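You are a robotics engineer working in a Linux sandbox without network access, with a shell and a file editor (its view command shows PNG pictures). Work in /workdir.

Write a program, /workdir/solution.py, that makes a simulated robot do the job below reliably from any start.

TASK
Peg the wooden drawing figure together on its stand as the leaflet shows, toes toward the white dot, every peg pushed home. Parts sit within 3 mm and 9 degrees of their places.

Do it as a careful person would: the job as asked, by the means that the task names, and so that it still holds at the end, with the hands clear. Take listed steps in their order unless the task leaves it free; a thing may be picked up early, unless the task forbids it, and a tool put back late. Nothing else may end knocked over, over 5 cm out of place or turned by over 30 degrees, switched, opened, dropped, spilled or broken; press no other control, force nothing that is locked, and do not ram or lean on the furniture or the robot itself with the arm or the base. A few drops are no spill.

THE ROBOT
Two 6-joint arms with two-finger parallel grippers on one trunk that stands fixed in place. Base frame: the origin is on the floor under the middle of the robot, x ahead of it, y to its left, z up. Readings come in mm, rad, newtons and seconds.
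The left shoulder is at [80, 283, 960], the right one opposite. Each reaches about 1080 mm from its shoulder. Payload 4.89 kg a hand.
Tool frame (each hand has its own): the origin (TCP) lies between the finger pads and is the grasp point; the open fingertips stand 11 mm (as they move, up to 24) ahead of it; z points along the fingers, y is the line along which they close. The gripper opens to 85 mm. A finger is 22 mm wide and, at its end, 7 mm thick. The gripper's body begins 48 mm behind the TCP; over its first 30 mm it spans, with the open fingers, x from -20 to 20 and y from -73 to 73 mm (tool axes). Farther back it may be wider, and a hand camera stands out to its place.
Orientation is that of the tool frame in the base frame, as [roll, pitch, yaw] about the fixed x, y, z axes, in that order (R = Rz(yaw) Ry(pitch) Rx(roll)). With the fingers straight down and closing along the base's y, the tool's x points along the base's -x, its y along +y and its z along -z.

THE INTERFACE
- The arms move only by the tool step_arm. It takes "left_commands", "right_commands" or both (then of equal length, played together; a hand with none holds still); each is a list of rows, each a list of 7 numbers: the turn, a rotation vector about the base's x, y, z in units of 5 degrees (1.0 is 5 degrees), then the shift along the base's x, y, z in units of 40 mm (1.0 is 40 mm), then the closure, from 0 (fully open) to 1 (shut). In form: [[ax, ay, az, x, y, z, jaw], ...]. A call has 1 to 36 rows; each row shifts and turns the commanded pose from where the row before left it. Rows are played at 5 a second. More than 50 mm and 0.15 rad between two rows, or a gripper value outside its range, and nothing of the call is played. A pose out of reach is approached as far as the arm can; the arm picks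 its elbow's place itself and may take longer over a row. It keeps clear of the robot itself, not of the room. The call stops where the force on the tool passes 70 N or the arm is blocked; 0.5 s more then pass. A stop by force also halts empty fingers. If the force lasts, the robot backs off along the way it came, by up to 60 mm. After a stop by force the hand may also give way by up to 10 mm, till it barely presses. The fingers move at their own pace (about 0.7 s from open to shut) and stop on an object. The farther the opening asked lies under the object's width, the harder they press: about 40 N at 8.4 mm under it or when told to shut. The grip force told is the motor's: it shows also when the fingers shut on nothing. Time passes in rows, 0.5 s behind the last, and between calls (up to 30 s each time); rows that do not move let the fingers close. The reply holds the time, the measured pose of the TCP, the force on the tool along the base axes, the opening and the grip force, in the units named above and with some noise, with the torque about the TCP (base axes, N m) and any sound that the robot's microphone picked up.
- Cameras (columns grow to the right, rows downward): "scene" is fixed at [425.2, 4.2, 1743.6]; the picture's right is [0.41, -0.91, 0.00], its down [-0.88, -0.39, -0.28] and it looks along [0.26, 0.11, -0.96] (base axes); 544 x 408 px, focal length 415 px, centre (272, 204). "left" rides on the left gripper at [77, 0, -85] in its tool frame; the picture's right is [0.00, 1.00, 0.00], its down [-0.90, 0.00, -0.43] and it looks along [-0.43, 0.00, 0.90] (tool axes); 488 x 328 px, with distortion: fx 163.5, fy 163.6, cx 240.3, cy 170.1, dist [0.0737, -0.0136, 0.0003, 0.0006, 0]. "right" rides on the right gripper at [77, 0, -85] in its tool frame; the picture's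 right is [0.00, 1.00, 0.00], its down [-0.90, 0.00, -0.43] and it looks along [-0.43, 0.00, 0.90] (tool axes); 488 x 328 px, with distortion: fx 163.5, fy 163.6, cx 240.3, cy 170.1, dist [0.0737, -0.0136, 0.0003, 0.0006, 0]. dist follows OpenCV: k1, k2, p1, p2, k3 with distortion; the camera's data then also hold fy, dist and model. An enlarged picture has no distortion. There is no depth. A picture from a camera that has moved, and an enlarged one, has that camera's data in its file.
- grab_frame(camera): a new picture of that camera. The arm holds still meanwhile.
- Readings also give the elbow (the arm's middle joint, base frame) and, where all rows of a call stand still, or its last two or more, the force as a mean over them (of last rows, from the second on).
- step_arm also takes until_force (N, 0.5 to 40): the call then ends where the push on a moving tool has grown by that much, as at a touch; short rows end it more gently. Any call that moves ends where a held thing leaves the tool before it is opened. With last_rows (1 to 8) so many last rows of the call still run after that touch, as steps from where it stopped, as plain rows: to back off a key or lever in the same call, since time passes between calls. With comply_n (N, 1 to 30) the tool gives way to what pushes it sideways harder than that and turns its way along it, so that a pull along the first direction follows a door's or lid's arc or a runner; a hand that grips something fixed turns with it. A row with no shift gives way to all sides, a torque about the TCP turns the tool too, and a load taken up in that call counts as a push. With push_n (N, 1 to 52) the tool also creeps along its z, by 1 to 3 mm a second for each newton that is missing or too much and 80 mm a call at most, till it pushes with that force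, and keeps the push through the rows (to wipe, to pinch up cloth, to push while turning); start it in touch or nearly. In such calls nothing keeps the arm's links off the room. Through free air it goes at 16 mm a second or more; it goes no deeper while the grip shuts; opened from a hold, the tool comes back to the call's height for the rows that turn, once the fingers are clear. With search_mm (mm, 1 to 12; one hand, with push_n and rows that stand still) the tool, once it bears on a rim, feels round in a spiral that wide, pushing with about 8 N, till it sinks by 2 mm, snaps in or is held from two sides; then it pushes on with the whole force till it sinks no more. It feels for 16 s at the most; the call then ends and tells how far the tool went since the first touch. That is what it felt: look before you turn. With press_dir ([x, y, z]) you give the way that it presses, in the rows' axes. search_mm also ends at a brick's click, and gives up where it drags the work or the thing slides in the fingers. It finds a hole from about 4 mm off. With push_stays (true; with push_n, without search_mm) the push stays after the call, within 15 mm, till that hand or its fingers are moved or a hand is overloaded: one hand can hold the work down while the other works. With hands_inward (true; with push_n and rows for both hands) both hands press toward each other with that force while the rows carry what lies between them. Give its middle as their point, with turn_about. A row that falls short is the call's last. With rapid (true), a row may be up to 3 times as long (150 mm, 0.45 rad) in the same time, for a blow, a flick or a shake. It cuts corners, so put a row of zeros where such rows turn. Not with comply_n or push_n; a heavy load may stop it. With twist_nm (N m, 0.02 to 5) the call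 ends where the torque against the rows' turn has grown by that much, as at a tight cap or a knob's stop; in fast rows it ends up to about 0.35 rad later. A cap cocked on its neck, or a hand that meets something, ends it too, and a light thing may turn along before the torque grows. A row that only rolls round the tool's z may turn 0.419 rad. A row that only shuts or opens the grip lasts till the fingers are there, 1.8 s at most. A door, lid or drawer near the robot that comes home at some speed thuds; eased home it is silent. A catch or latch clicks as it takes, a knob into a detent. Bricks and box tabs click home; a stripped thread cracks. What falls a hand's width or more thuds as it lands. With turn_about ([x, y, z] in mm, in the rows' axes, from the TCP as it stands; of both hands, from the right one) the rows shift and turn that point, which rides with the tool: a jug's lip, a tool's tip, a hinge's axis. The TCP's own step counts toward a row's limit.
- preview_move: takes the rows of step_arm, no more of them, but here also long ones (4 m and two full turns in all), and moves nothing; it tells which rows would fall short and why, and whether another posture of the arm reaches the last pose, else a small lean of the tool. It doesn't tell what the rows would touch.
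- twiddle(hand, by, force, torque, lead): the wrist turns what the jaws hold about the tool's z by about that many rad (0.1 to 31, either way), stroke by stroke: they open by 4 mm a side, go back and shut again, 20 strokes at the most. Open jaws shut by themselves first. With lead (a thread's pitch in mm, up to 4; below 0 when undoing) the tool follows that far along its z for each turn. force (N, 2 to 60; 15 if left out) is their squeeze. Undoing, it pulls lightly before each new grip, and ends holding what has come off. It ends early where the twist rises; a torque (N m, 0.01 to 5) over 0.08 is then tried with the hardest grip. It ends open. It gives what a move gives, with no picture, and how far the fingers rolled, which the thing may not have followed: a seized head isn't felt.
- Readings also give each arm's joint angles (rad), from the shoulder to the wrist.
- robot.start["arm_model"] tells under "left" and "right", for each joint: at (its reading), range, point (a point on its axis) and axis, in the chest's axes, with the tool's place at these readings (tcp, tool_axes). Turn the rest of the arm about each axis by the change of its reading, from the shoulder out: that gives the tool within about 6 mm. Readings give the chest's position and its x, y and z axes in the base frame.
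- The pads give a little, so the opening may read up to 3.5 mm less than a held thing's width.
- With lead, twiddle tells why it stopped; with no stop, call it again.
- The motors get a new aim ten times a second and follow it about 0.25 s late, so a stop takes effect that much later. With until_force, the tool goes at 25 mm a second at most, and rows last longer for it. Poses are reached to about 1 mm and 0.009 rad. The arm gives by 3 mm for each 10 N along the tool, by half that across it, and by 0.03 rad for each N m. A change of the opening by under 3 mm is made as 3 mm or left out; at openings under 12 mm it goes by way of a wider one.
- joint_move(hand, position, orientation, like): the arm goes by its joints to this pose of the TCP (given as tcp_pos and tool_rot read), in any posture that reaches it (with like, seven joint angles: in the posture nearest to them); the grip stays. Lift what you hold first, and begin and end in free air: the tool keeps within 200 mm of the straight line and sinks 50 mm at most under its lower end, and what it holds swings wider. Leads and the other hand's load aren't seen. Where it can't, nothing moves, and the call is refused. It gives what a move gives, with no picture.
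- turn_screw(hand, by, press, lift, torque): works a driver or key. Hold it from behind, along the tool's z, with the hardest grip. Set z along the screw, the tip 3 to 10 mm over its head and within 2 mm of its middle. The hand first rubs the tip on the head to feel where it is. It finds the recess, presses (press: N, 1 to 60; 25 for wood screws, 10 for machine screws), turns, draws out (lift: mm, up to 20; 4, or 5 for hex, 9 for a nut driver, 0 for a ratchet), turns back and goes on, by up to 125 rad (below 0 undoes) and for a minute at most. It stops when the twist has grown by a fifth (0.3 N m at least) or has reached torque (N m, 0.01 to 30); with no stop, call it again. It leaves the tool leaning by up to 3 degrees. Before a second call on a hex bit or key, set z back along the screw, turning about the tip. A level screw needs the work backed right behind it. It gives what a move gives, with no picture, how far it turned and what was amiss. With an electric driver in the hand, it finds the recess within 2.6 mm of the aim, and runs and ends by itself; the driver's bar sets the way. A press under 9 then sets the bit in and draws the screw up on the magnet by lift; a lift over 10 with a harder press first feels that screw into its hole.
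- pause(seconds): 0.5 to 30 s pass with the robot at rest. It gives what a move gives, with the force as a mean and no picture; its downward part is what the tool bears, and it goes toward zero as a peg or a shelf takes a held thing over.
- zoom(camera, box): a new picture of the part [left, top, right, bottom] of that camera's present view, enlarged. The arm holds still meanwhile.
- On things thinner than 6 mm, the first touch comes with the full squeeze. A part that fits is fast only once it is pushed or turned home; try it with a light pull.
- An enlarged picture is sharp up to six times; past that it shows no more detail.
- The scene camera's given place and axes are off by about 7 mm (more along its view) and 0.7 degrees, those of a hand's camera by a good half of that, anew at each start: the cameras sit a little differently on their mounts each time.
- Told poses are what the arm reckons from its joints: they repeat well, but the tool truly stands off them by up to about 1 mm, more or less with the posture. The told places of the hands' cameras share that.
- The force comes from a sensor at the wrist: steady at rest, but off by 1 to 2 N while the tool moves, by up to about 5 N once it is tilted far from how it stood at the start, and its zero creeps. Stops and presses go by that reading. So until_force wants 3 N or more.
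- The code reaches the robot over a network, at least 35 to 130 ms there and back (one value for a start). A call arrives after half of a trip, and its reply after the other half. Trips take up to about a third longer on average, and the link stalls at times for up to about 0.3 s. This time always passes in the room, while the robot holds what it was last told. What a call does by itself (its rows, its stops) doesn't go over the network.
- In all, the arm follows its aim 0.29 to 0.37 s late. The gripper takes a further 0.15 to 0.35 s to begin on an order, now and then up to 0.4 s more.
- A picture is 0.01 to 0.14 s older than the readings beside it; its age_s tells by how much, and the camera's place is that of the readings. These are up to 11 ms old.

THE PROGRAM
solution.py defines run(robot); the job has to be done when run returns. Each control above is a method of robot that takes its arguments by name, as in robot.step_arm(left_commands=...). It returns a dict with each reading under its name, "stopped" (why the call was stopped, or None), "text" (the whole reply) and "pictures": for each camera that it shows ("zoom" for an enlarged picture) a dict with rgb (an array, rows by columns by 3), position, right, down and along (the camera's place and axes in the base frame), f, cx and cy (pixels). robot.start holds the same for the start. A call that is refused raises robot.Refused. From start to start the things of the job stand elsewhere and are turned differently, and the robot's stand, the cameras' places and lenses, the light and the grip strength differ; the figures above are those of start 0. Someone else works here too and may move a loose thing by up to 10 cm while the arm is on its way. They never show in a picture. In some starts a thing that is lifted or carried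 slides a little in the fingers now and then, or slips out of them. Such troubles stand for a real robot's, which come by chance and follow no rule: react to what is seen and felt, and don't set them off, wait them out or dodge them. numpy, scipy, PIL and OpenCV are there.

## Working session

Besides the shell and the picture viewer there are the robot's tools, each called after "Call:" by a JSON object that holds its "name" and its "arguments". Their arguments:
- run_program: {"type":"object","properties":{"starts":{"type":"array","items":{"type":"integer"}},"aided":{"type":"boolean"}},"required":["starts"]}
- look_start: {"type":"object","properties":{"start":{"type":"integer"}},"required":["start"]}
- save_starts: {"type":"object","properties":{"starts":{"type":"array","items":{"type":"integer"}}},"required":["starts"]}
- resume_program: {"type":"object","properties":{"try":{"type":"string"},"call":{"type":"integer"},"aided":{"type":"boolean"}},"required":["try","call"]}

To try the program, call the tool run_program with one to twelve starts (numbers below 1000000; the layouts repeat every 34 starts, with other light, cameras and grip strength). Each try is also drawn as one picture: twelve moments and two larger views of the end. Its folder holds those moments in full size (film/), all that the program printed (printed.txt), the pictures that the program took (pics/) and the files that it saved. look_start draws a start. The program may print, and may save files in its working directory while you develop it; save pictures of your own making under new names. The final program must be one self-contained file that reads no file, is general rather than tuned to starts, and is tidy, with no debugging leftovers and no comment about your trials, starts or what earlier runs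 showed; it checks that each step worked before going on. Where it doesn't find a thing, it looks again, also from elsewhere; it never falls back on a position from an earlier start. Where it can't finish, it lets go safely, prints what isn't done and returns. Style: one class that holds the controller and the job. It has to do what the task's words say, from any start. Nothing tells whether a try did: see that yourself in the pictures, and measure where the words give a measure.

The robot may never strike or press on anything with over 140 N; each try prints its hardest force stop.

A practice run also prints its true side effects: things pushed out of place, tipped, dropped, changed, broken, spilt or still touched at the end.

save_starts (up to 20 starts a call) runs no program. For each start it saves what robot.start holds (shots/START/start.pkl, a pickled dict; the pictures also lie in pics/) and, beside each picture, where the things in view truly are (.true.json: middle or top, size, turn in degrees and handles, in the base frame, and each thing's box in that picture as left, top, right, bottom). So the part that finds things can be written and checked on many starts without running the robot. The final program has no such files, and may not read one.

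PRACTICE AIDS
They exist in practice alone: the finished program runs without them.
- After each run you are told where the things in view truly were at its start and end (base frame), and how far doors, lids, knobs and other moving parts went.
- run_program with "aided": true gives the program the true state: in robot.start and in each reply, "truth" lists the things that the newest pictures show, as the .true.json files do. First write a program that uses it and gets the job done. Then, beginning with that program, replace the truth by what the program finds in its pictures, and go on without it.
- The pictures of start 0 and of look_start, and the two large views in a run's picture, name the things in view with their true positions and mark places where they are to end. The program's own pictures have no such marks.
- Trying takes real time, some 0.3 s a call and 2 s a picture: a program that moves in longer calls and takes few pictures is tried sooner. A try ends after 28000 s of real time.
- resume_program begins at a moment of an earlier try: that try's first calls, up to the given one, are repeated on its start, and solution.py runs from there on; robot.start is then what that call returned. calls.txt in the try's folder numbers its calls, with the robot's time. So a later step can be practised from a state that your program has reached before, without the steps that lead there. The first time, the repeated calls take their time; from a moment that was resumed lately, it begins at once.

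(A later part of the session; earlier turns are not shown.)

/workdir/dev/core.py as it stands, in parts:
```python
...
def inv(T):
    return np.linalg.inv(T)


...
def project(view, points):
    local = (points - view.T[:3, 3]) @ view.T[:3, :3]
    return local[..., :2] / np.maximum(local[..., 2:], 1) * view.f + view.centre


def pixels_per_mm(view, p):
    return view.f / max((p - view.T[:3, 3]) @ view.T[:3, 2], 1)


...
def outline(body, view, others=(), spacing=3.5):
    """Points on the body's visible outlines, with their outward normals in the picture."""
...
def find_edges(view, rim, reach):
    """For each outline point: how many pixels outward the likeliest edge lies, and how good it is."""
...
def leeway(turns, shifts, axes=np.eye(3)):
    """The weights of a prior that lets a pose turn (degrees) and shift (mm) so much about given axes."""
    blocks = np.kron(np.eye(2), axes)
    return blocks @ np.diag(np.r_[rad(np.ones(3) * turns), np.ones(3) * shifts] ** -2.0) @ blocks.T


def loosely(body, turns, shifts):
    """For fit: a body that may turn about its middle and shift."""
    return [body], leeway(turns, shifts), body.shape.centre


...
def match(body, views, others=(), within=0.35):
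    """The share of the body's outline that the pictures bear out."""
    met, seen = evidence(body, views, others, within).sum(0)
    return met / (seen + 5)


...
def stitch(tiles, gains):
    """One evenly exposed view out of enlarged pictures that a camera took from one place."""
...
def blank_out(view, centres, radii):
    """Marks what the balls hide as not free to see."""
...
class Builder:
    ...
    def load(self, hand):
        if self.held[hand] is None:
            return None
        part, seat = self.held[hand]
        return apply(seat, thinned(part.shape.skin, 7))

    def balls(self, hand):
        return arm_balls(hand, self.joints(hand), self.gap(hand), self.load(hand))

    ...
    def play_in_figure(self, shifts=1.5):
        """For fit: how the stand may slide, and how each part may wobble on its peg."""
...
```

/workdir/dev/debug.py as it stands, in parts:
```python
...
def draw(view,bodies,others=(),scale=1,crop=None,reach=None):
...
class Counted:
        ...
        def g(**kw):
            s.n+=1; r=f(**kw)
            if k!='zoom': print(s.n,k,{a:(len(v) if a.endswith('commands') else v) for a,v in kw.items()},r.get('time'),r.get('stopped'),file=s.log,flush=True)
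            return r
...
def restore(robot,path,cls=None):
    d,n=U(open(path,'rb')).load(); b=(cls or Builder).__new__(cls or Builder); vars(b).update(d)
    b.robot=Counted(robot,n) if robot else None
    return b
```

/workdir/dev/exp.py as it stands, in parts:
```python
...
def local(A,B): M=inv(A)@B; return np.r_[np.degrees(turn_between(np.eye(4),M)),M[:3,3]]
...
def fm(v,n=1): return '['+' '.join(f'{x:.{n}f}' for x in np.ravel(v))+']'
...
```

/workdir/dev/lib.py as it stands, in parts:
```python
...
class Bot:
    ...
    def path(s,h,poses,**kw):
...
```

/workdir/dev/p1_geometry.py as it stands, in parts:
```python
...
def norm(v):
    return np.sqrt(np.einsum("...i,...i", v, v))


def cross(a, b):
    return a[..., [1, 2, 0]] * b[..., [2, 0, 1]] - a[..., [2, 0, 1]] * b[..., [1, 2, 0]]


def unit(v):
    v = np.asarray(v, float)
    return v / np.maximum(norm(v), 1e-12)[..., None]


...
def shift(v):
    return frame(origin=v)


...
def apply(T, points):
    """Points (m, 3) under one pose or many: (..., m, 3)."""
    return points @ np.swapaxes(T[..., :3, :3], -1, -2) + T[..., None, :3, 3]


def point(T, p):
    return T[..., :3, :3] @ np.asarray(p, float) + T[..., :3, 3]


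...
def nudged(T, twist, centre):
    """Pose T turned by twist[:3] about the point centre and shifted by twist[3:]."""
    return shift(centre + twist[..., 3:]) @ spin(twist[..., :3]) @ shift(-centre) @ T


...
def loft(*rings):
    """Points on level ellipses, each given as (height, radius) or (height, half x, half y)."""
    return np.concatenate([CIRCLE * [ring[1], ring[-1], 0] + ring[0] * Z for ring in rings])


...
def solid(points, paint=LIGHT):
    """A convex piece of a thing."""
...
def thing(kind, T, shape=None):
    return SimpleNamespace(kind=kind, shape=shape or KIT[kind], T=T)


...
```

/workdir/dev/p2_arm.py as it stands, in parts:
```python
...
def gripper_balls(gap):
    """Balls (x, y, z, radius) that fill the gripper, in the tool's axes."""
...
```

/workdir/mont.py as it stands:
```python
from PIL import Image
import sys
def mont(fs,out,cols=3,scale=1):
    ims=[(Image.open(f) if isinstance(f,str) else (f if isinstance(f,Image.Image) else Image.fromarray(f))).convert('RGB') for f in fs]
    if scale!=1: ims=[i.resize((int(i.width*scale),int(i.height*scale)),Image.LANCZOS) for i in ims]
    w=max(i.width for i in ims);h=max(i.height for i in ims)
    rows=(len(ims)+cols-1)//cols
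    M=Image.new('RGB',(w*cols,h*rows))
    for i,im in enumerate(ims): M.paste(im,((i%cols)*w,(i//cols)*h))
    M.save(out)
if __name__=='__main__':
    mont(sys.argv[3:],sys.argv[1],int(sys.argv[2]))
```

View /workdir/v.png

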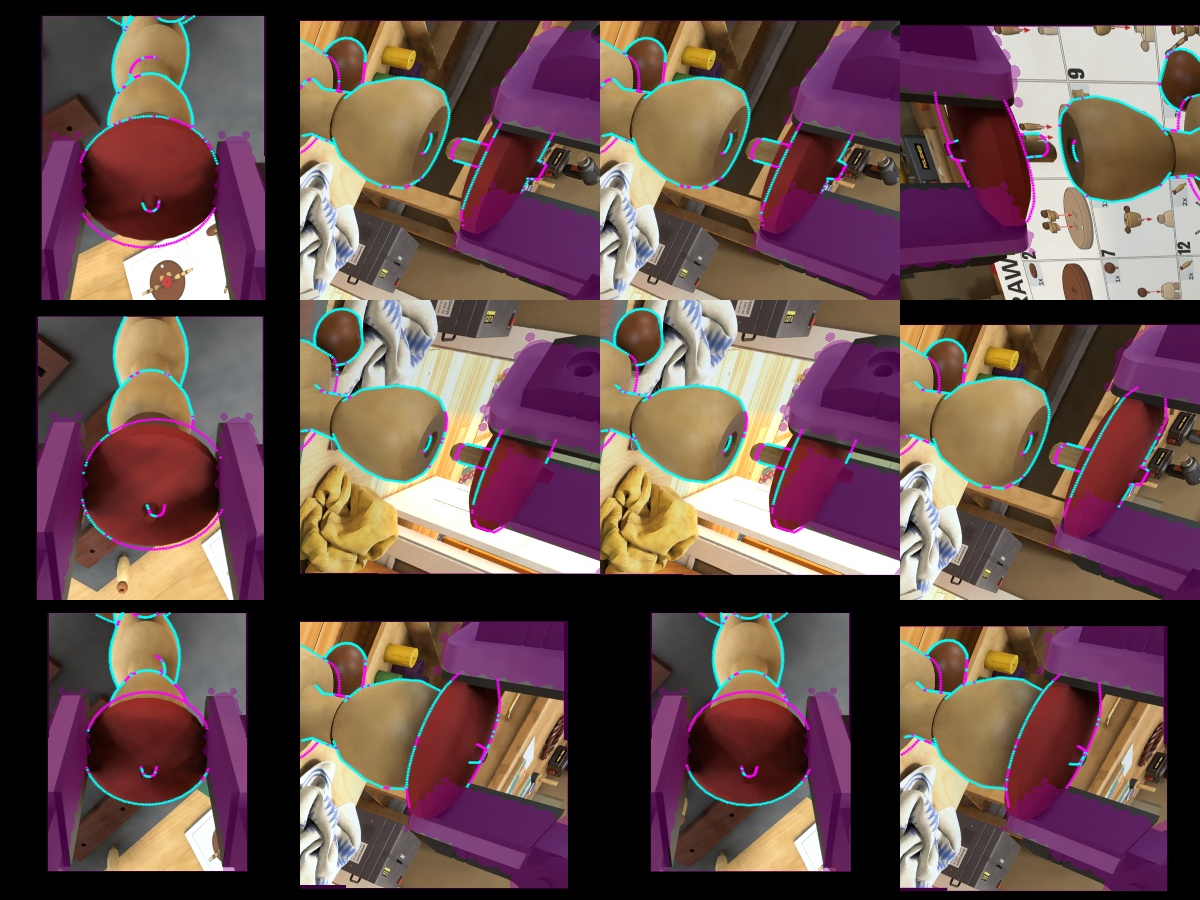

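```bash
cd /workdir && ls runs/017_start1/pics | wc -l; ls runs/017_start1/pics | sed -n 500,520p; grep -n -E "^ *(82[0-9]|83[0-9]|840)\b" runs/017_start1/calls.txt | cut -c1-150; cat dev/fitshape.py | head -60
```

```text
1182
1499_zoom.png
1500_zoom.json
1500_zoom.png
1504_zoom.json
1504_zoom.png
1505_zoom.json
1505_zoom.png
1506_zoom.json
1506_zoom.png
1507_zoom.json
1507_zoom.png
1512_zoom.json
1512_zoom.png
1513_zoom.json
1513_zoom.png
1514_zoom.json
1514_zoom.png
1515_zoom.json
1515_zoom.png
1516_zoom.json
1516_zoom.png
820:820 952.9 s zoom
821:821 956.9 s step_arm
822:822 958.0 s pause
823:823 958.1 s zoom
824:824 958.3 s zoom
825:825 958.4 s zoom
826:826 958.5 s zoom
827:827 962.2 s pause
828:828 962.4 s zoom
829:829 962.5 s zoom
830:830 962.6 s zoom
831:831 962.8 s zoom
832:832 971.6 s step_arm
833:833 973.6 s step_arm
834:834 977.1 s step_arm
835:835 978.5 s step_arm
836:836 979.6 s pause
837:837 979.7 s zoom
838:838 979.8 s zoom
839:839 980.0 s zoom
840:840 980.1 s zoom
"""dev: shape + calibration fits with numerical derivatives"""
import numpy as np, cv2, pickle, sys
from types import SimpleNamespace as NS
from scipy.spatial import ConvexHull
from scipy.spatial.transform import Rotation as Rot
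from scipy.optimize import least_squares
sys.path.insert(0,'/workdir'); from mont import mont
def rv(v): return Rot.from_rotvec(v).as_matrix()
def load(run):
    out=[]
    for s in pickle.load(open(f'/workdir/runs/{run}/shots.pkl','rb')):
        R=np.stack([s['right'],s['down'],s['along']],1); u,_,vt=np.linalg.svd(R)
        out.append(NS(R0=u@vt,c0=np.array(s['position']),R=u@vt,c=np.array(s['position']),f=s['f'],cx=s['cx'],cy=s['cy'],rgb=s['rgb'],img=cv2.GaussianBlur(s['rgb'].astype(np.float32),(0,0),.7),tag=s['tag'],hand=s['hand'],X=s['X'],st=s['st'],raw='dist' in s))
    return out
def setcal(v,d): v.R=v.R0@rv(d[:3]); v.c=v.c0+v.R0@d[3:]
def proj(v,X):
    P=(X-v.c)@v.R; return P[:,:2]/P[:,2:]*v.f+[v.cx-OFF,v.cy-OFF]
OFF=0.5
A=np.linspace(0,2*np.pi,40,endpoint=False)
def loft(*rings):
    return np.concatenate([np.stack([r[1]*np.cos(A),r[-1]*np.sin(A),0*A+r[0]],1) for r in rings])
def ball(c,r,lo=-1,hi=1):
    t=np.linspace(np.arcsin(np.clip(lo,-1,1)),np.arcsin(np.clip(hi,-1,1)),17)
    return loft(*[(r*np.sin(a),r*np.cos(a)+1e-3) for a in t])+c
def samples(pieces,v,step=4):
    out=[]
    planes=[ConvexHull(p[0],qhull_options='QJ').equations if len(p)==1 else None for p in pieces]
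    for k,p in enumerate(pieces):
        V=p[0]; uv=proj(v,V); i=cv2.convexHull(uv.astype(np.float32),returnPoints=False)[:,0]; j=np.roll(i,-1)
        seg=uv[j]-uv[i]; L=np.linalg.norm(seg,axis=1)+1e-9; s=np.r_[0,np.cumsum(L)]
        at=np.arange(step/2,s[-1],step); m=np.searchsorted(s,at)-1; w=((at-s[m])/L[m])[:,None]
        X=V[i[m]]*(1-w)+V[j[m]]*w; n=seg[m][:,::-1]*[1,-1]/L[m][:,None]
        u=proj(v,X)
        n*=np.sign(((u-uv.mean(0))*n).sum(1))[:,None]
        ok=(u[:,0]>6)&(u[:,0]<v.img.shape[1]-6)&(u[:,1]>6)&(u[:,1]<v.img.shape[0]-6)
        if len(p)>1:
            N=p[1][i[m]]; d=v.c-X; ok&=(N*d).sum(1)/np.linalg.norm(d,axis=1)>.1
        for k2,E in enumerate(planes):
            if E is None or k2==k or (len(p)>1 and k2==p[2]): continue
            a=E[:,:3]@v.c+E[:,3]-.05; b=(X-v.c)@E[:,:3].T; t=-a/b
            tin=np.where(b<0,t,-1e9).max(1); tout=np.where(b>0,t,1e9).min(1)
            ok&=~(tin<np.minimum(tout,1))
        out.append((k,i[m][ok],j[m][ok],w[ok],n[ok],u[ok]))
    return out
def search(v,u,n,reach):
    ts=np.arange(-reach-1,reach+1.01,.5); P=(u[:,None]+ts[None,:,None]*n[:,None]).astype(np.float32)
    pr=cv2.remap(v.img,P[...,0],P[...,1],cv2.INTER_CUBIC,borderMode=cv2.BORDER_REPLICATE)
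    g=np.linalg.norm(pr[:,2:]-pr[:,:-2],axis=2); t=ts[1:-1]
    pk=np.zeros_like(g,bool); pk[:,1:-1]=(g[:,1:-1]>=g[:,2:])&(g[:,1:-1]>=g[:,:-2])
    sc=g*pk*np.exp(-.5*(t/reach)**2); b=np.clip(sc.argmax(1),1,len(t)-2); r=np.arange(len(u))
    g0,g1,g2=g[r,b-1],g[r,b],g[r,b+1]
    return t[b]+.25*(g2-g0)/np.maximum(2*g1-g0-g2,1e-6), np.clip((sc[r,b]-4)/12,0,1)
def draw(v,pieces,scale=1.5):
    im=cv2.resize(v.rgb,None,fx=scale,fy=scale,interpolation=cv2.INTER_CUBIC)
    for k,i,j,w,n,u in samples(pieces,v):
        for p in (u+.5)*scale-.5: cv2.circle(im,(int(p[0]*16),int(p[1]*16)),12,(0,255,255),-1,cv2.LINE_AA,4)
    return im
def fit(x,sig,build,views,reaches,verbose=True):
    """build(x,k) sets the camera of view k and returns the pieces in the base frame"""
    x0=np.array(x,float); x=x0.copy(); sig=np.array(sig,float)
```

```bash
cd /workdir && cat > dev/frompics.py <<'EOF'
from debug import *
import json, glob
from PIL import Image
def groups(run,lo,hi):
    out=[]
    for f in sorted(glob.glob(f'/workdir/runs/{run}/pics/*_zoom.json'),key=lambda f:int(os.path.basename(f).split('_')[0])):
        n=int(os.path.basename(f).split('_')[0])
        if lo<=n<=hi:
            d=json.load(open(f)); d['file']=f[:-4]+'png'; d['n']=n
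            if out and n==out[-1][-1]['n']+1 and norm(np.array(d['position'])-out[-1][-1]['position'])<1: out[-1].append(d)
            else: out.append([d])
    return out
def view_of(b,g,hand):
    tiles=[dict(d,rgb=np.array(Image.open(d['file']).convert('RGB'))) for d in g]
    v=stitch(tiles,b.gains[hand]); v.hand,v.tool=hand,v.T@inv(b.told_mount[hand]); v.T=v.T@b.mount_error[hand]; v.n=g[-1]['n']
    return v
EOF
cd dev && python3 - <<'EOF'
from frompics import *
gs=groups('017_start1',792,1200)
print(list(gs[0][0].keys()))
print([(g[0]['n'],len(g),g[0].get('camera')) for g in gs])
EOF
```

```text
['position', 'right', 'down', 'along', 'f', 'cx', 'cy', 'age_s', 'file', 'n']
[(797, 2, None), (802, 2, None), (808, 4, None), (813, 4, None), (822, 4, None), (831, 2, None), (833, 4, None), (841, 2, None), (843, 4, None), (853, 2, None), (868, 2, None), (873, 2, None), (877, 1, None), (879, 3, None), (883, 4, None), (892, 4, None), (901, 2, None), (903, 4, None), (911, 2, None), (918, 4, None), (923, 4, None), (931, 4, None), (939, 2, None), (944, 2, None), (954, 1, None), (959, 2, None), (972, 2, None), (977, 2, None), (981, 4, None), (986, 4, None), (993, 4, None), (1002, 2, None), (1004, 4, None), (1010, 2, None), (1012, 4, None), (1018, 2, None), (1020, 4, None), (1026, 2, None), (1031, 4, None), (1038, 4, None), (1043, 4, None), (1053, 2, None), (1055, 4, None), (1061, 2, None), (1063, 4, None), (1069, 2, None), (1071, 4, None), (1077, 2, None), (1082, 4, None), (1089, 4, None), (1096, 2, None), (1098, 4, None), (1104, 2, None), (1106, 4, None), (1112, 2, None), (1114, 4, None), (1121, 2, None), (1127, 2, None), (1136, 2, None), (1142, 2, None), (1156, 2, None), (1161, 2, None), (1165, 4, None), (1172, 4, None), (1182, 2, None), (1184, 4, None), (1192, 2, None), (1195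, 4, None)]
```

```bash
cd /workdir/dev && python3 - <<'EOF'
from frompics import *
b=restore(None,'/workdir/runs/017_start1/ck_792.pkl')
gs={g[0]['n']:g for g in groups('017_start1',780,1600)}
head=b.figure[-1]; print(head.kind, head.T[:3,3])
ims=[]
for n in (808,822,918,983-2,1012,1071,1089,1165,1172):
    g=gs[n]; v=view_of(b,g,'right')
    ims.append(draw(v,[],crop=(point(head.T,42*Z),26,400)))
from exp import mont
mont(ims,'/workdir/v.png',3)
EOF
```

```text
head [689.15  54.   996.96]
```

View /workdir/v.png

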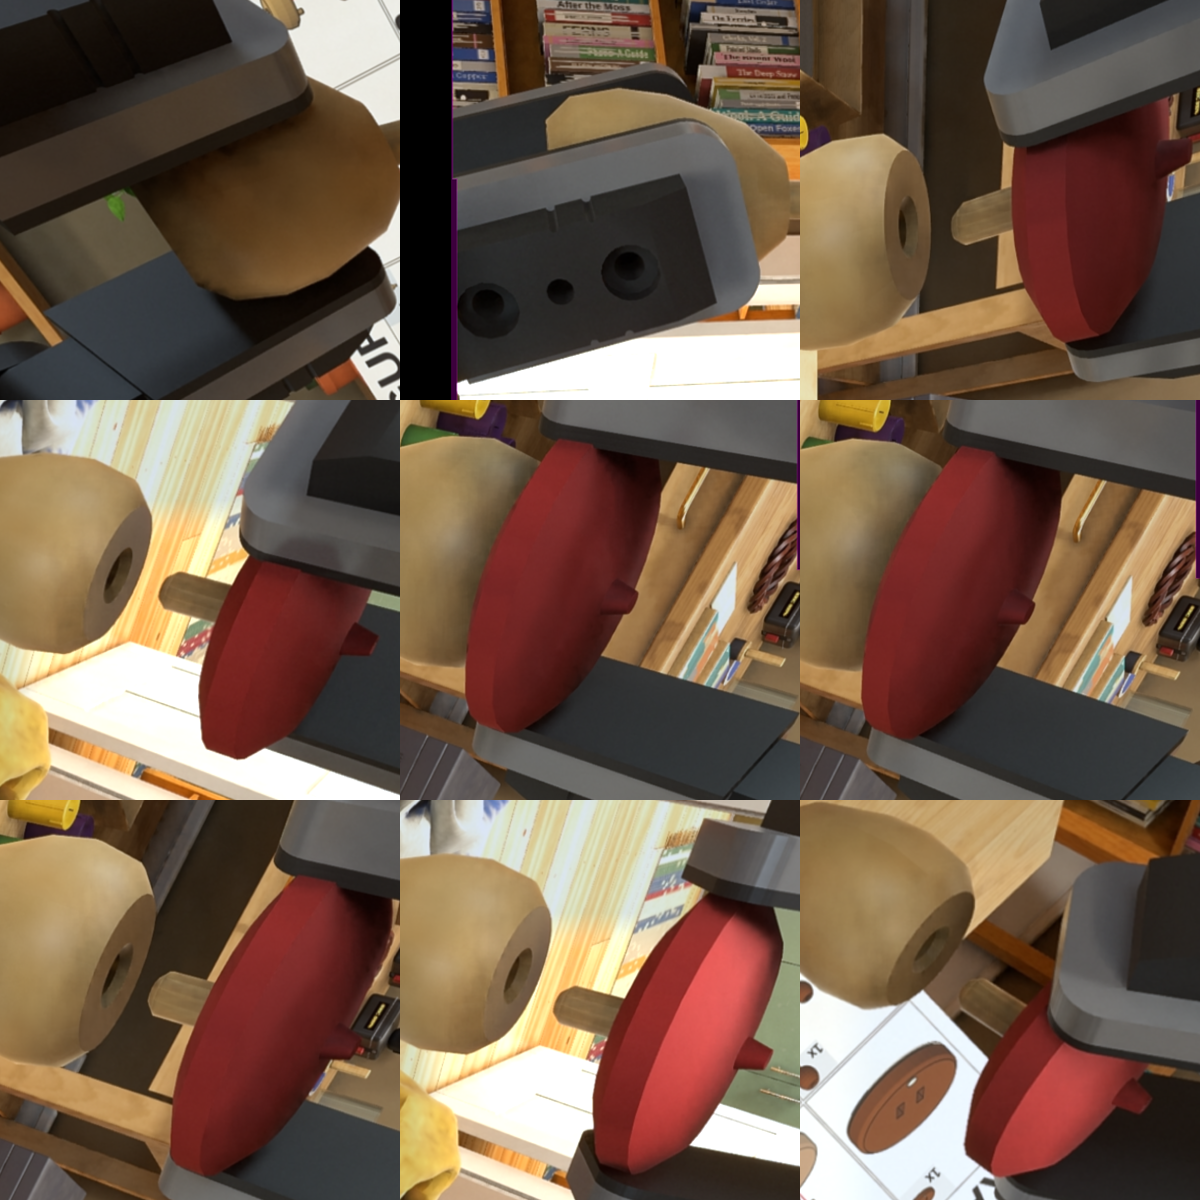

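```bash
cd /workdir/dev && cat > refit.py <<'EOF'
"""dev: joint fit of shape parameters and poses. scenes: NS(views, body, others, prior(6x6) )"""
from exp import *
def light_shape(pieces,old):
    s=SimpleNamespace(**vars(old)); s.pieces=pieces; return s
def refit(build,x,sig,scenes,reaches,kind,verbose=True):
    x0=np.array(x,float); x=x0.copy(); n=len(x); size=n+6*len(scenes)
    prior=np.zeros((size,size)); prior[:n,:n]=np.diag(np.array(sig,float)**-2.)
    for k,s in enumerate(scenes): prior[n+6*k:n+6*k+6,n+6*k:n+6*k+6]=s.prior
    total=np.zeros(size)
    for reach in reaches:
        pieces=build(x); alts=[build(x+.05*e) for e in np.eye(n)]; alts2=[build(x-.05*e) for e in np.eye(n)]
        S,M,W,Wd=[],[],[],[]
        for k,s in enumerate(scenes):
            s.body.shape=light_shape(pieces,KIT[kind])
            for v in s.views:
                rim=outline(s.body,v,s.others,2.5)
                if rim is None: continue
                offs,q=find_edges(v,rim,reach)
                loc=(rim.points-v.T[:3,3])@v.T[:3,:3]
                push=np.c_[rim.normals,-(rim.normals*loc[:,:2]).sum(1)/loc[:,2]]*v.f/loc[:,2:]
                out=push@v.T[:3,:3].T; own=out@s.body.T[:3,:3]
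                sl=np.zeros((len(loc),size)); sl[:,n+6*k:n+6*k+6]=np.c_[cross(rim.points-s.body.T[:3,3],out),out]
                for p in np.unique(rim.pieces):
                    r=rim.pieces==p
                    for j in range(n): sl[r,j]=((own[r]@alts[j][p].points.T).max(1)-(own[r]@alts2[j][p].points.T).max(1))/.1
                S.append(sl);M.append(offs);W.append(q*rim.lengths/(1+(.3*rim.scale)**2)/3*4);Wd.append(np.full(len(loc),max(.4*reach*rim.scale,.8)))
        S,M,W,Wd=map(np.concatenate,(S,M,W,Wd)); step=np.zeros(size)
        for slack in (3,2,1.4,1,1,1):
            t=S.T*W/(1+((S@step-M)/(Wd*slack))**2)**2; H=t@S+prior
            step=np.linalg.solve(H,t@M-prior@total)
        total+=step; x=x+step[:n]
        for k,s in enumerate(scenes): s.body.T=nudged(s.body.T,step[n+6*k:n+6*k+6],s.body.T[:3,3])
    for s in scenes: s.body.shape=light_shape(build(x),KIT[kind])
    if verbose: print('x',fm(x,2),'\nsd',fm(np.sqrt(np.diag(inv(H))[:n]),2),'\nmatch',fm([match(s.body,s.views,s.others,.35) for s in scenes],2))
    return x
EOF
cat > fit_beret.py <<'EOF'
from refit import *
from frompics import *
b=restore(None,'/workdir/runs/017_start1/ck_792.pkl')
gs=groups('017_start1',905,1330)
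scenes=[];cur=None
for g in gs:
    if len(g)<=2: cur=[g]; scenes.append(cur)
    elif cur: cur.append(g)
def build(x):
    return [solid(loft((0,x[0]),(x[1],x[2]),(x[3],x[4]),(x[5],x[6])),RED),solid(loft((x[5]-1,x[7]),(x[8],x[9])),RED),peg()]
x=[16,4,17.6,7,14,9,7,2.2,12,1.6]
out=[]
for sc in scenes:
    if len(sc)<2: continue
    views=[view_of(b,g,'left' if k==0 else 'right') for k,g in enumerate(sc)]
    tool=views[0].tool; balls=gripper_balls(34.4)
    for v in views: blank_out(v,apply(tool,balls[:,:3]),balls[:,3]-.4)
    fit(b.play_in_figure(),views,(3,2,1,.7,.5),mounts=[([v],leeway(.08,.7)) for v in views[1:]])
    S=b.figure[-1].T@shift(30*Z); best=[]
    for h in (0,4,7,10,16,18):
        body=thing('beret',shift(h*Z)@S,light_shape(build(x),KIT['beret']))
        fit([loosely(body,1,2)],views,(3,2,1.5,1),b.figure); best.append((match(body,views,b.figure,.7),h,body))
    m,h,body=max(best,key=lambda e:e[0]); print(sc[0][0]['n'],len(views),round(m,2),fm(local(S,body.T)),round(match(b.figure[-1],views,[body],.4),2))
    seated=local(S,body.T)[5]<2.5
    if seated: body.T=S.copy()
    if m>.5: out.append(SimpleNamespace(views=views,body=body,others=[thing(o.kind,o.T.copy()) for o in b.figure],prior=leeway(.5,[.3,.3,.1]) if seated else leeway(3,3),S=S))
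x=refit(build,x,[2]*10,out,(2,1.5,1,1,.7,.7,.5,.5),'beret')
for s in out: print(fm(local(s.S,s.body.T)))
ims=[draw(v,[s.body],s.others,crop=(point(s.body.T,3*Z),24,300)) for s in out[::2] for v in s.views[:2]][:16]
mont(ims,'/workdir/v.png',4)
EOF
python3 fit_beret.py
```

```text
911 4 0.35 [-0.7 -1.4 0.0 0.8 -2.1 18.8] 0.81
977 4 0.57 [0.1 0.4 0.0 0.4 -0.2 20.0] 0.76
1002 2 0.48 [-0.4 0.2 -0.0 -1.4 0.6 6.0] 0.74
1010 2 0.49 [-0.4 0.1 0.0 -1.9 0.9 2.8] 0.64
1018 2 0.52 [-0.6 -0.1 0.0 -1.4 0.8 2.8] 0.69
1026 4 0.46 [-0.5 0.8 -0.0 -0.7 -0.3 18.0] 0.79
1053 2 0.49 [-0.0 0.1 -0.0 -1.9 0.7 2.7] 0.66
1061 2 0.51 [-0.2 -0.2 0.0 -1.7 0.7 2.8] 0.7
1069 2 0.51 [-0.1 0.0 0.0 -1.3 0.4 2.8] 0.73
1077 3 0.49 [-0.0 0.2 -0.0 -1.5 0.4 18.4] 0.76
1096 2 0.48 [-0.4 0.4 -0.0 -2.2 1.2 2.7] 0.63
1104 2 0.48 [-0.5 -0.1 0.0 -1.6 0.8 2.8] 0.71
1112 2 0.49 [-0.7 -0.1 0.0 -1.5 0.8 2.9] 0.71
1161 3 0.67 [0.6 0.8 0.0 -1.6 -0.1 20.2] 0.78
1182 2 0.56 [0.1 -0.1 -0.0 -1.0 1.9 11.6] 0.69
1192 3 0.47 [-1.3 -0.8 -0.0 -0.2 -0.2 17.5] 0.76
1211 2 0.59 [0.9 0.6 -0.0 -1.5 1.3 11.3] 0.65
1219 3 0.52 [-1.0 -1.0 -0.0 1.5 -1.3 18.2] 0.78
1240 2 0.58 [0.7 0.4 0.0 -0.2 -0.1 15.2] 0.64
1290 4 0.39 [0.0 -0.6 0.0 -0.5 1.1 18.3] 0.82
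1319 2 0.63 [-0.8 -1.1 0.0 -0.9 1.1 3.7] 0.72
x [17.51 3.75 17.37 7.71 11.34 8.46 7.08 2.33 11.85 1.17] 
sd [0.06 0.18 0.06 0.22 0.65 0.30 1.60 0.23 0.18 0.20] 
match [0.56 0.54 0.54 0.55 0.61 0.55 0.54 0.63 0.55 0.65]
[-0.2 0.6 0.3 0.5 -0.2 20.4]
[-1.6 -2.3 0.3 -1.2 0.9 4.1]
[-0.8 -2.3 0.1 -1.5 0.7 4.0]
[-0.7 -2.1 0.0 -1.1 0.4 4.0]
[-1.1 0.2 0.2 -1.7 -0.0 21.1]
[0.5 -0.1 -0.3 -1.0 1.7 12.0]
[2.0 0.2 -0.3 -1.4 1.1 11.5]
[-4.9 -4.1 0.1 1.3 -1.3 20.0]
[1.7 0.1 -0.2 -0.0 -0.3 15.3]
[-1.5 -0.5 -0.1 -0.5 0.9 4.2]
```

View /workdir/v.png

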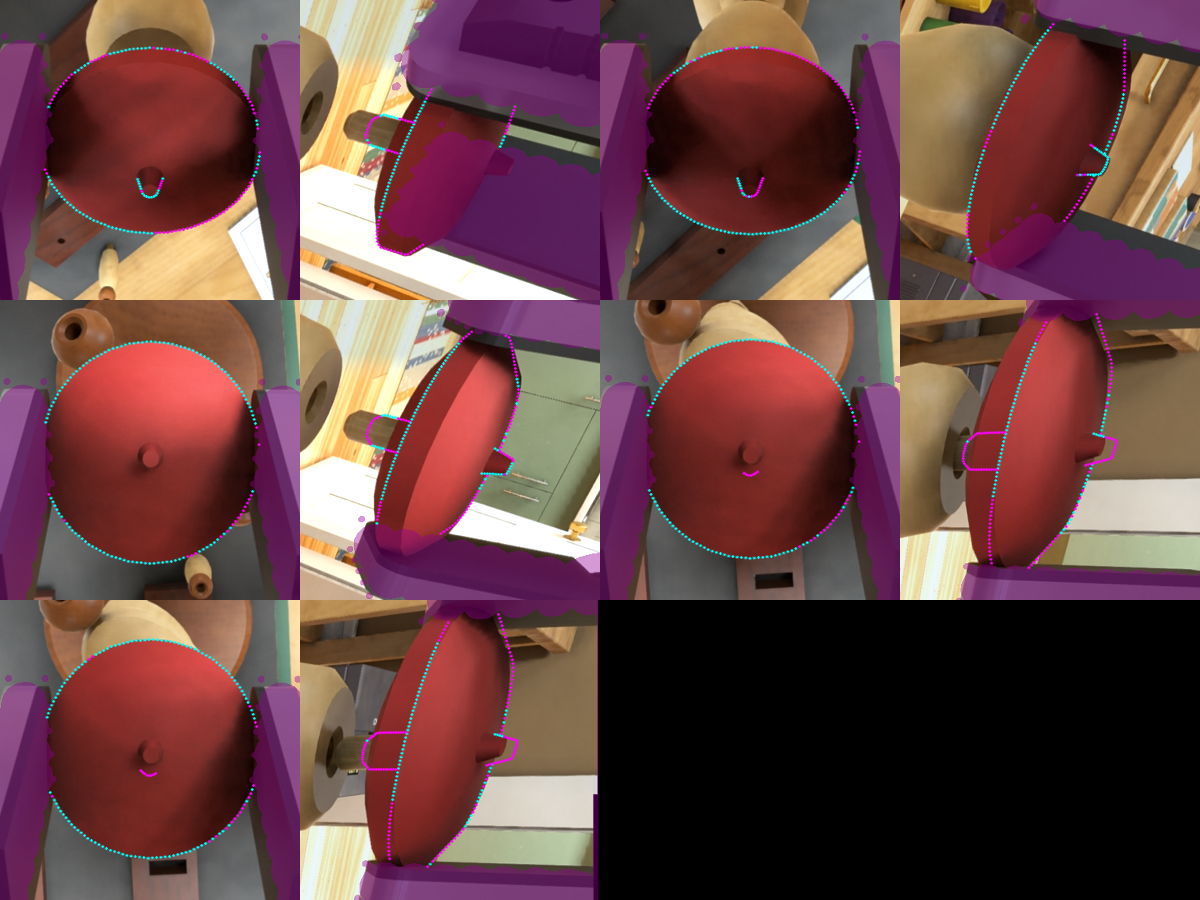

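```bash
cd /workdir/dev && python3 - <<'EOF'
import re
s=open('fit_beret.py').read()
s=s.replace("x=[16,4,17.6,7,14,9,7,2.2,12,1.6]","x=[15.5,4,17.6,7.5,15,10,8,2.2,13.5,1.5]")
s=s.replace("seated=local(S,body.T)[5]<2.5","seated=sc[0][0]['n'] in (1010,1018,1053,1061,1069,1096,1104,1112)")
s=s.replace("if m>.5:","if m>.45:")
open('fit_beret.py','w').write(s)
EOF
python3 fit_beret.py
```

```text
911 4 0.37 [-0.8 -0.9 0.0 -0.3 -1.7 17.3] 0.81
977 4 0.54 [1.4 2.1 -0.0 0.7 -0.5 19.2] 0.77
1002 2 0.5 [0.1 0.2 0.0 -1.0 1.0 5.6] 0.75
1010 2 0.5 [0.1 -0.0 -0.0 -1.5 1.2 2.5] 0.64
1018 2 0.52 [0.0 -0.2 -0.0 -1.0 1.1 2.4] 0.7
1026 4 0.5 [-1.0 -0.9 0.0 -0.5 -0.4 18.2] 0.79
1053 2 0.5 [0.2 -0.2 0.0 -1.5 1.0 2.5] 0.67
1061 2 0.52 [0.2 -0.2 0.0 -1.3 1.0 2.5] 0.71
1069 2 0.53 [0.4 0.1 -0.0 -0.9 0.7 2.4] 0.74
1077 3 0.52 [0.1 -0.1 0.0 -1.3 0.3 18.2] 0.76
1096 2 0.48 [0.1 0.1 -0.0 -1.8 1.4 2.4] 0.64
1104 2 0.5 [0.0 -0.1 -0.0 -1.1 1.1 2.5] 0.71
1112 2 0.5 [0.1 0.2 0.0 -1.1 1.1 2.4] 0.72
1161 3 0.62 [0.7 0.7 -0.0 -1.6 -0.1 20.0] 0.78
1182 2 0.53 [0.0 -0.1 -0.0 -1.0 1.9 11.5] 0.69
1192 3 0.5 [-1.5 -0.9 -0.0 -0.2 -0.2 17.5] 0.76
1211 2 0.53 [0.4 0.4 -0.0 -1.5 1.3 11.3] 0.65
1219 3 0.54 [-1.3 -1.1 -0.0 1.4 -1.4 18.2] 0.78
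1240 2 0.53 [0.4 0.3 0.0 -0.2 -0.1 15.1] 0.64
1290 4 0.38 [0.2 -0.8 0.0 -0.4 1.1 18.1] 0.82
1319 2 0.61 [-0.8 -1.1 0.0 -0.9 1.1 3.5] 0.72
x [12.21 6.66 17.25 7.50 15.00 9.79 11.46 1.57 13.93 1.28] 
sd [0.12 0.12 0.03 2.00 2.00 0.17 0.59 0.16 0.13 0.12] 
match [0.48 0.44 0.12 0.15 0.45 0.17 0.17 0.15 0.45 0.15 0.14 0.14 0.59 0.48 0.51 0.48 0.56 0.48 0.52]
[0.6 2.3 0.0 0.8 -0.6 18.6]
[-2.4 -3.2 0.1 -0.6 0.6 5.1]
[-0.1 0.0 -0.0 0.0 0.1 -0.0]
[-0.0 0.1 -0.0 0.0 0.1 0.0]
[-3.4 -2.7 0.0 0.2 -0.7 17.6]
[0.0 0.1 0.0 -0.0 0.1 0.0]
[0.0 0.1 -0.0 -0.0 0.1 0.0]
[0.1 0.1 -0.0 -0.1 0.0 0.0]
[-1.3 -3.4 0.0 -0.6 0.2 17.9]
[0.0 0.1 0.0 0.1 0.1 0.0]
[-0.0 0.0 -0.0 -0.0 0.1 0.0]
[-0.0 0.1 -0.0 -0.0 0.2 0.0]
[0.4 1.3 0.1 -1.9 0.1 19.4]
[-0.4 -1.1 -0.3 -1.2 2.2 10.5]
[-5.9 -4.6 0.0 -0.3 -0.1 17.6]
[0.5 1.1 -0.1 -1.9 1.6 10.4]
[-4.4 -3.7 0.2 1.3 -1.3 18.0]
[0.2 0.6 0.1 -0.6 0.3 14.3]
[-2.2 -3.6 0.2 -1.4 1.1 2.8]
```

View /workdir/v.png

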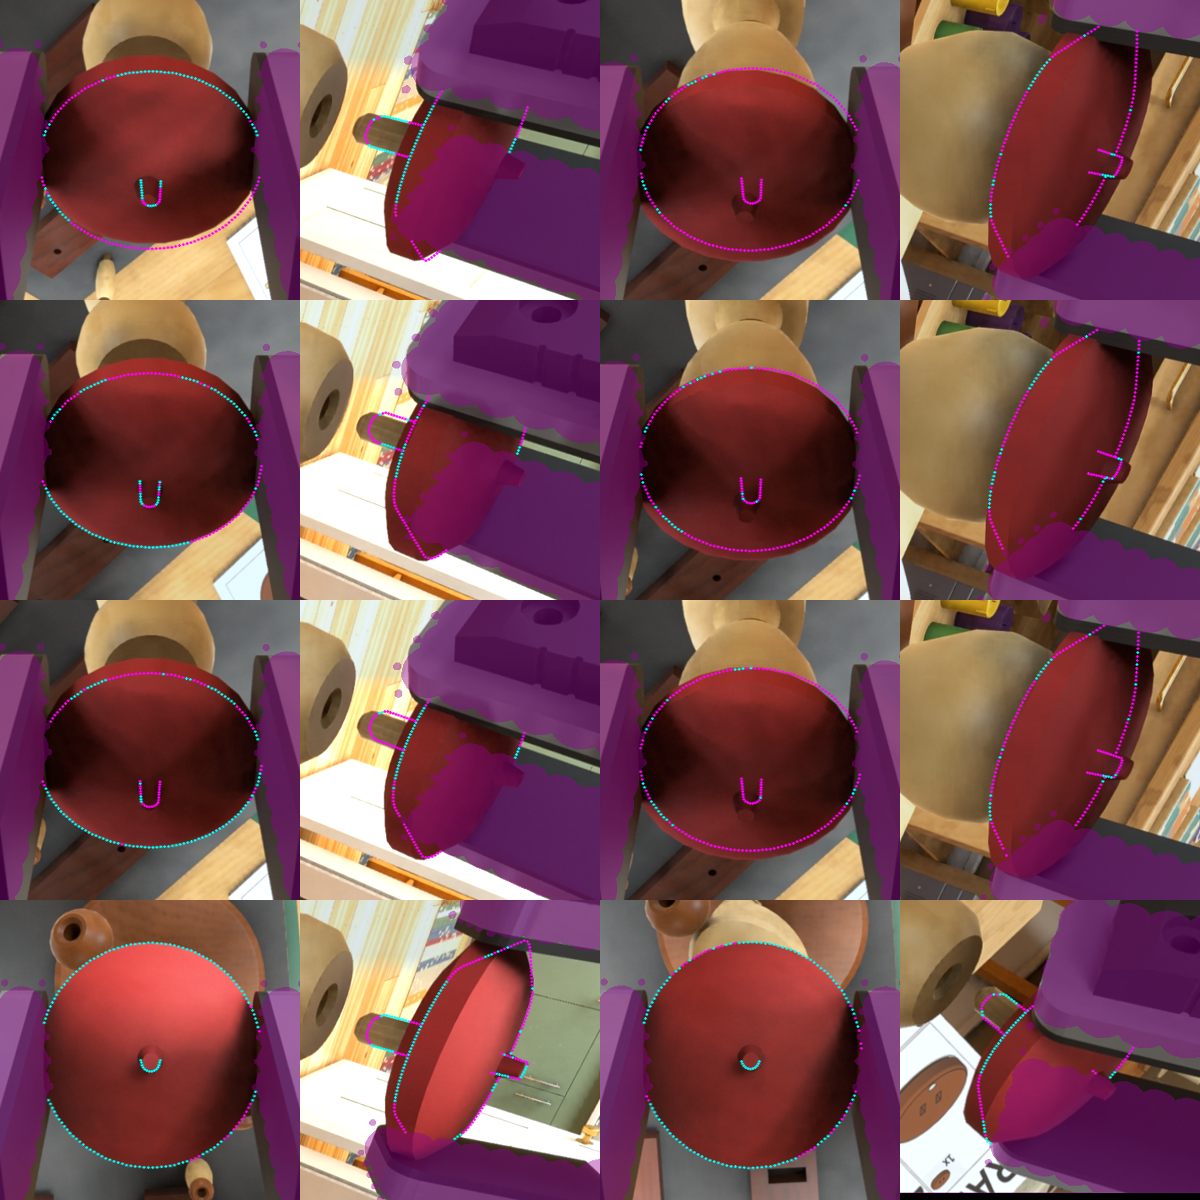

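```bash
cd /workdir/dev && python3 - <<'EOF'
from frompics import *
from exp import mont
b=restore(None,'/workdir/runs/017_start1/ck_792.pkl')
gs={g[0]['n']:g for g in groups('017_start1',780,1700)}
print([(n,len(g)) for n,g in gs.items() if n>1190])
head=b.figure[-1]
ims=[]
for n in (1165,1172,1184,1195):
    v=view_of(b,gs[n],'right')
    # level the picture: z up
    c=point(head.T,46*Z); p=project(v,np.array([c,c+10*Z])); a=np.degrees(np.arctan2(*(p[1]-p[0])[::-1]))+90
    s=600/46/pixels_per_mm(v,c); M=cv2.getRotationMatrix2D(tuple(p[0]),a,s); M[:,2]+=300-p[0]
    im=cv2.warpAffine(v.image,M,(600,600),flags=cv2.INTER_CUBIC); im=(255*(im/255.)**.7).astype(np.uint8)
    w=unit(v.T[:3,3]-c); print(n,'elev',np.degrees(np.arcsin(w[2])),'az',np.degrees(np.arctan2(w[1],w[0])))
    ims.append(im)
mont(ims,'/workdir/v.png',2)
EOF
```

```text
[(1192, 2), (1195, 4), (1202, 4), (1211, 2), (1213, 4), (1219, 2), (1224, 4), (1231, 4), (1240, 2), (1242, 4), (1250, 2), (1255, 2), (1264, 2), (1270, 2), (1285, 2), (1290, 2), (1298, 4), (1303, 4), (1310, 4), (1319, 2), (1321, 4), (1327, 2), (1329, 4), (1335, 2), (1337, 4), (1345, 2), (1351, 3), (1355, 3), (1363, 2), (1365, 3), (1372, 2), (1375, 3), (1383, 2), (1385, 3), (1393, 2), (1399, 2), (1403, 2), (1412, 2), (1418, 2), (1434, 2), (1437, 2), (1441, 4), (1448, 4), (1457, 2), (1459, 4), (1467, 2), (1470, 4), (1477, 4), (1484, 2), (1486, 4), (1494, 2), (1497, 4), (1504, 4), (1512, 2), (1514, 4), (1521, 2), (1527, 2), (1536, 2), (1542, 1)]
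1165 elev 13.501044738861914 az -104.39587843185112
1172 elev 13.274562398204923 az -149.7019046140664
1184 elev 13.236614760102656 az -149.70180621582585
1195 elev 13.23666159706705 az -149.70181180790416
```

View /workdir/v.png

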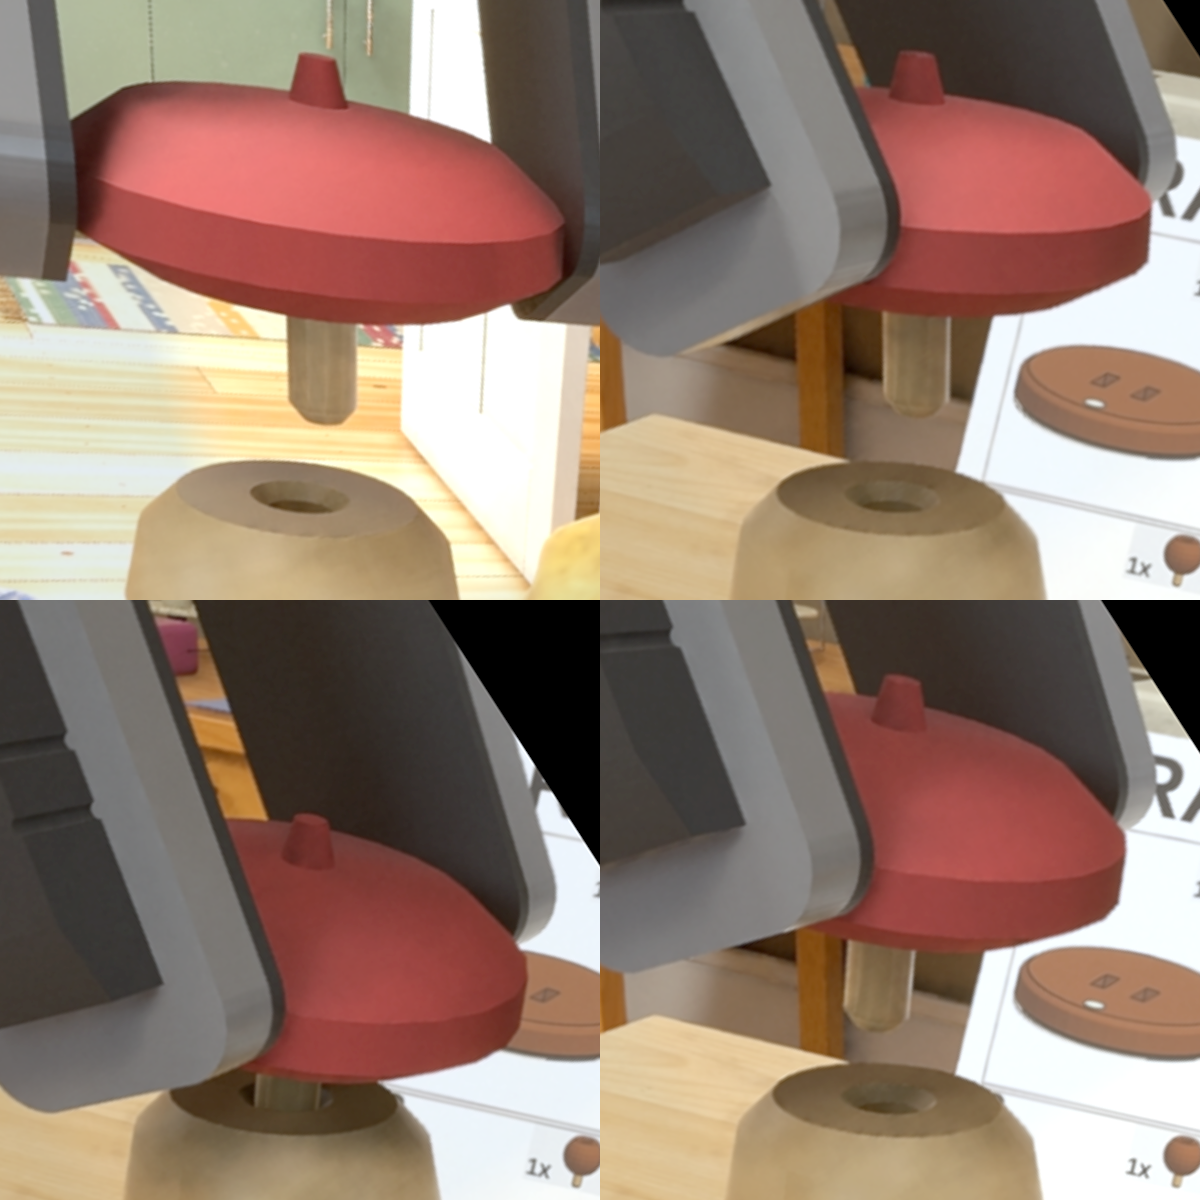

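```bash
cd /workdir/dev && python3 - <<'EOF'
import re
s=open('fit_beret.py').read()
s=s.replace("x=[15.5,4,17.6,7.5,15,10,8,2.2,13.5,1.5]","x=[12,3.3,17.6,7,11,12.5,12.5,5,2.1,16.5,1.4]")
s=s.replace("[solid(loft((0,x[0]),(x[1],x[2]),(x[3],x[4]),(x[5],x[6])),RED),solid(loft((x[5]-1,x[7]),(x[8],x[9])),RED),peg()]","[solid(loft((0,x[0]),(x[1],x[2]),(x[3],x[2]),(x[4],x[5]),(x[6],x[7])),RED),solid(loft((x[6]-.5,x[8]),(x[9],x[10])),RED),peg()]")
s=s.replace("[2]*10","[2]*11")
open('fit_beret.py','w').write(s)
EOF
python3 fit_beret.py
```

```text
911 4 0.37 [-0.3 -0.2 -0.0 -1.4 -1.2 16.4] 0.81
977 4 0.47 [0.3 0.6 0.0 0.4 -0.3 16.8] 0.77
1002 2 0.46 [-0.5 -0.5 0.0 -0.7 0.5 3.9] 0.75
1010 2 0.49 [-0.3 -0.3 0.0 -1.4 0.8 0.5] 0.65
1018 2 0.52 [-0.4 -0.4 0.0 -0.9 0.7 0.5] 0.71
1026 4 0.47 [-0.3 0.4 0.0 0.2 -1.0 16.6] 0.79
1053 2 0.48 [-0.2 -0.4 0.0 -1.2 0.6 0.5] 0.68
1061 2 0.51 [-0.1 -0.4 0.0 -1.1 0.5 0.5] 0.72
1069 2 0.5 [-0.1 -0.5 0.0 -0.7 0.3 0.5] 0.76
1077 3 0.48 [0.5 0.2 -0.0 -0.5 -0.2 16.8] 0.77
1096 2 0.48 [-0.4 -0.3 0.0 -1.7 0.9 0.5] 0.65
1104 2 0.5 [-0.4 -0.3 -0.0 -1.0 0.7 0.5] 0.73
1112 2 0.5 [-0.4 -0.3 -0.0 -1.0 0.6 0.5] 0.74
1161 3 0.57 [0.2 0.4 0.0 -1.6 -0.1 17.1] 0.78
1182 2 0.55 [-0.2 -0.3 -0.0 -0.6 1.2 6.4] 0.74
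1192 3 0.5 [-0.7 0.1 0.0 -0.4 -0.1 16.1] 0.76
1211 2 0.59 [-0.5 0.1 -0.0 -1.1 0.8 6.0] 0.69
1219 3 0.55 [0.0 0.1 -0.0 1.4 -1.3 16.7] 0.78
1240 2 0.62 [-0.6 -0.0 0.0 0.3 -0.6 10.0] 0.66
1290 4 0.49 [0.6 -0.2 0.0 -0.2 1.1 17.0] 0.82
1319 2 0.6 [0.3 0.1 0.0 -0.6 1.0 1.2] 0.72
x [7.56 2.78 17.26 8.54 11.54 11.96 12.36 4.99 2.40 15.31 1.12] 
sd [0.29 0.06 0.03 0.10 0.13 0.39 0.57 1.97 0.32 0.14 0.23] 
match [0.45 0.44 0.43 0.46 0.48 0.43 0.45 0.45 0.45 0.40 0.43 0.44 0.54 0.61 0.58 0.66 0.62 0.66 0.44 0.66]
[-1.2 -1.2 0.2 0.5 -0.4 16.3]
[-1.1 -3.0 0.2 0.3 0.4 4.0]
[-0.1 0.0 -0.0 -0.4 0.4 0.0]
[-0.0 -0.1 -0.0 -0.1 0.4 -0.0]
[-2.0 -1.5 0.1 0.5 -1.0 15.9]
[0.1 -0.2 -0.0 -0.4 0.3 0.0]
[0.2 -0.2 -0.0 -0.3 0.3 -0.0]
[0.3 -0.0 -0.0 0.0 0.1 0.0]
[-0.5 -2.2 -0.2 -0.3 -0.2 16.2]
[-0.3 -0.1 -0.0 -0.7 0.5 0.0]
[0.0 -0.1 -0.0 -0.2 0.4 0.0]
[-0.0 0.0 -0.0 -0.1 0.4 0.0]
[1.0 2.0 0.3 -2.0 0.2 17.6]
[-5.0 -2.8 0.2 -0.8 1.3 7.0]
[-4.3 -2.6 0.2 -0.4 -0.1 16.1]
[-3.4 -3.2 -0.0 -1.2 0.9 6.6]
[-2.7 -3.0 0.1 1.3 -1.2 16.5]
[-3.6 -3.7 0.4 0.2 -0.5 10.5]
[-0.5 1.4 0.1 -0.6 0.9 16.6]
[0.2 2.0 -0.1 -0.9 1.1 0.6]
```

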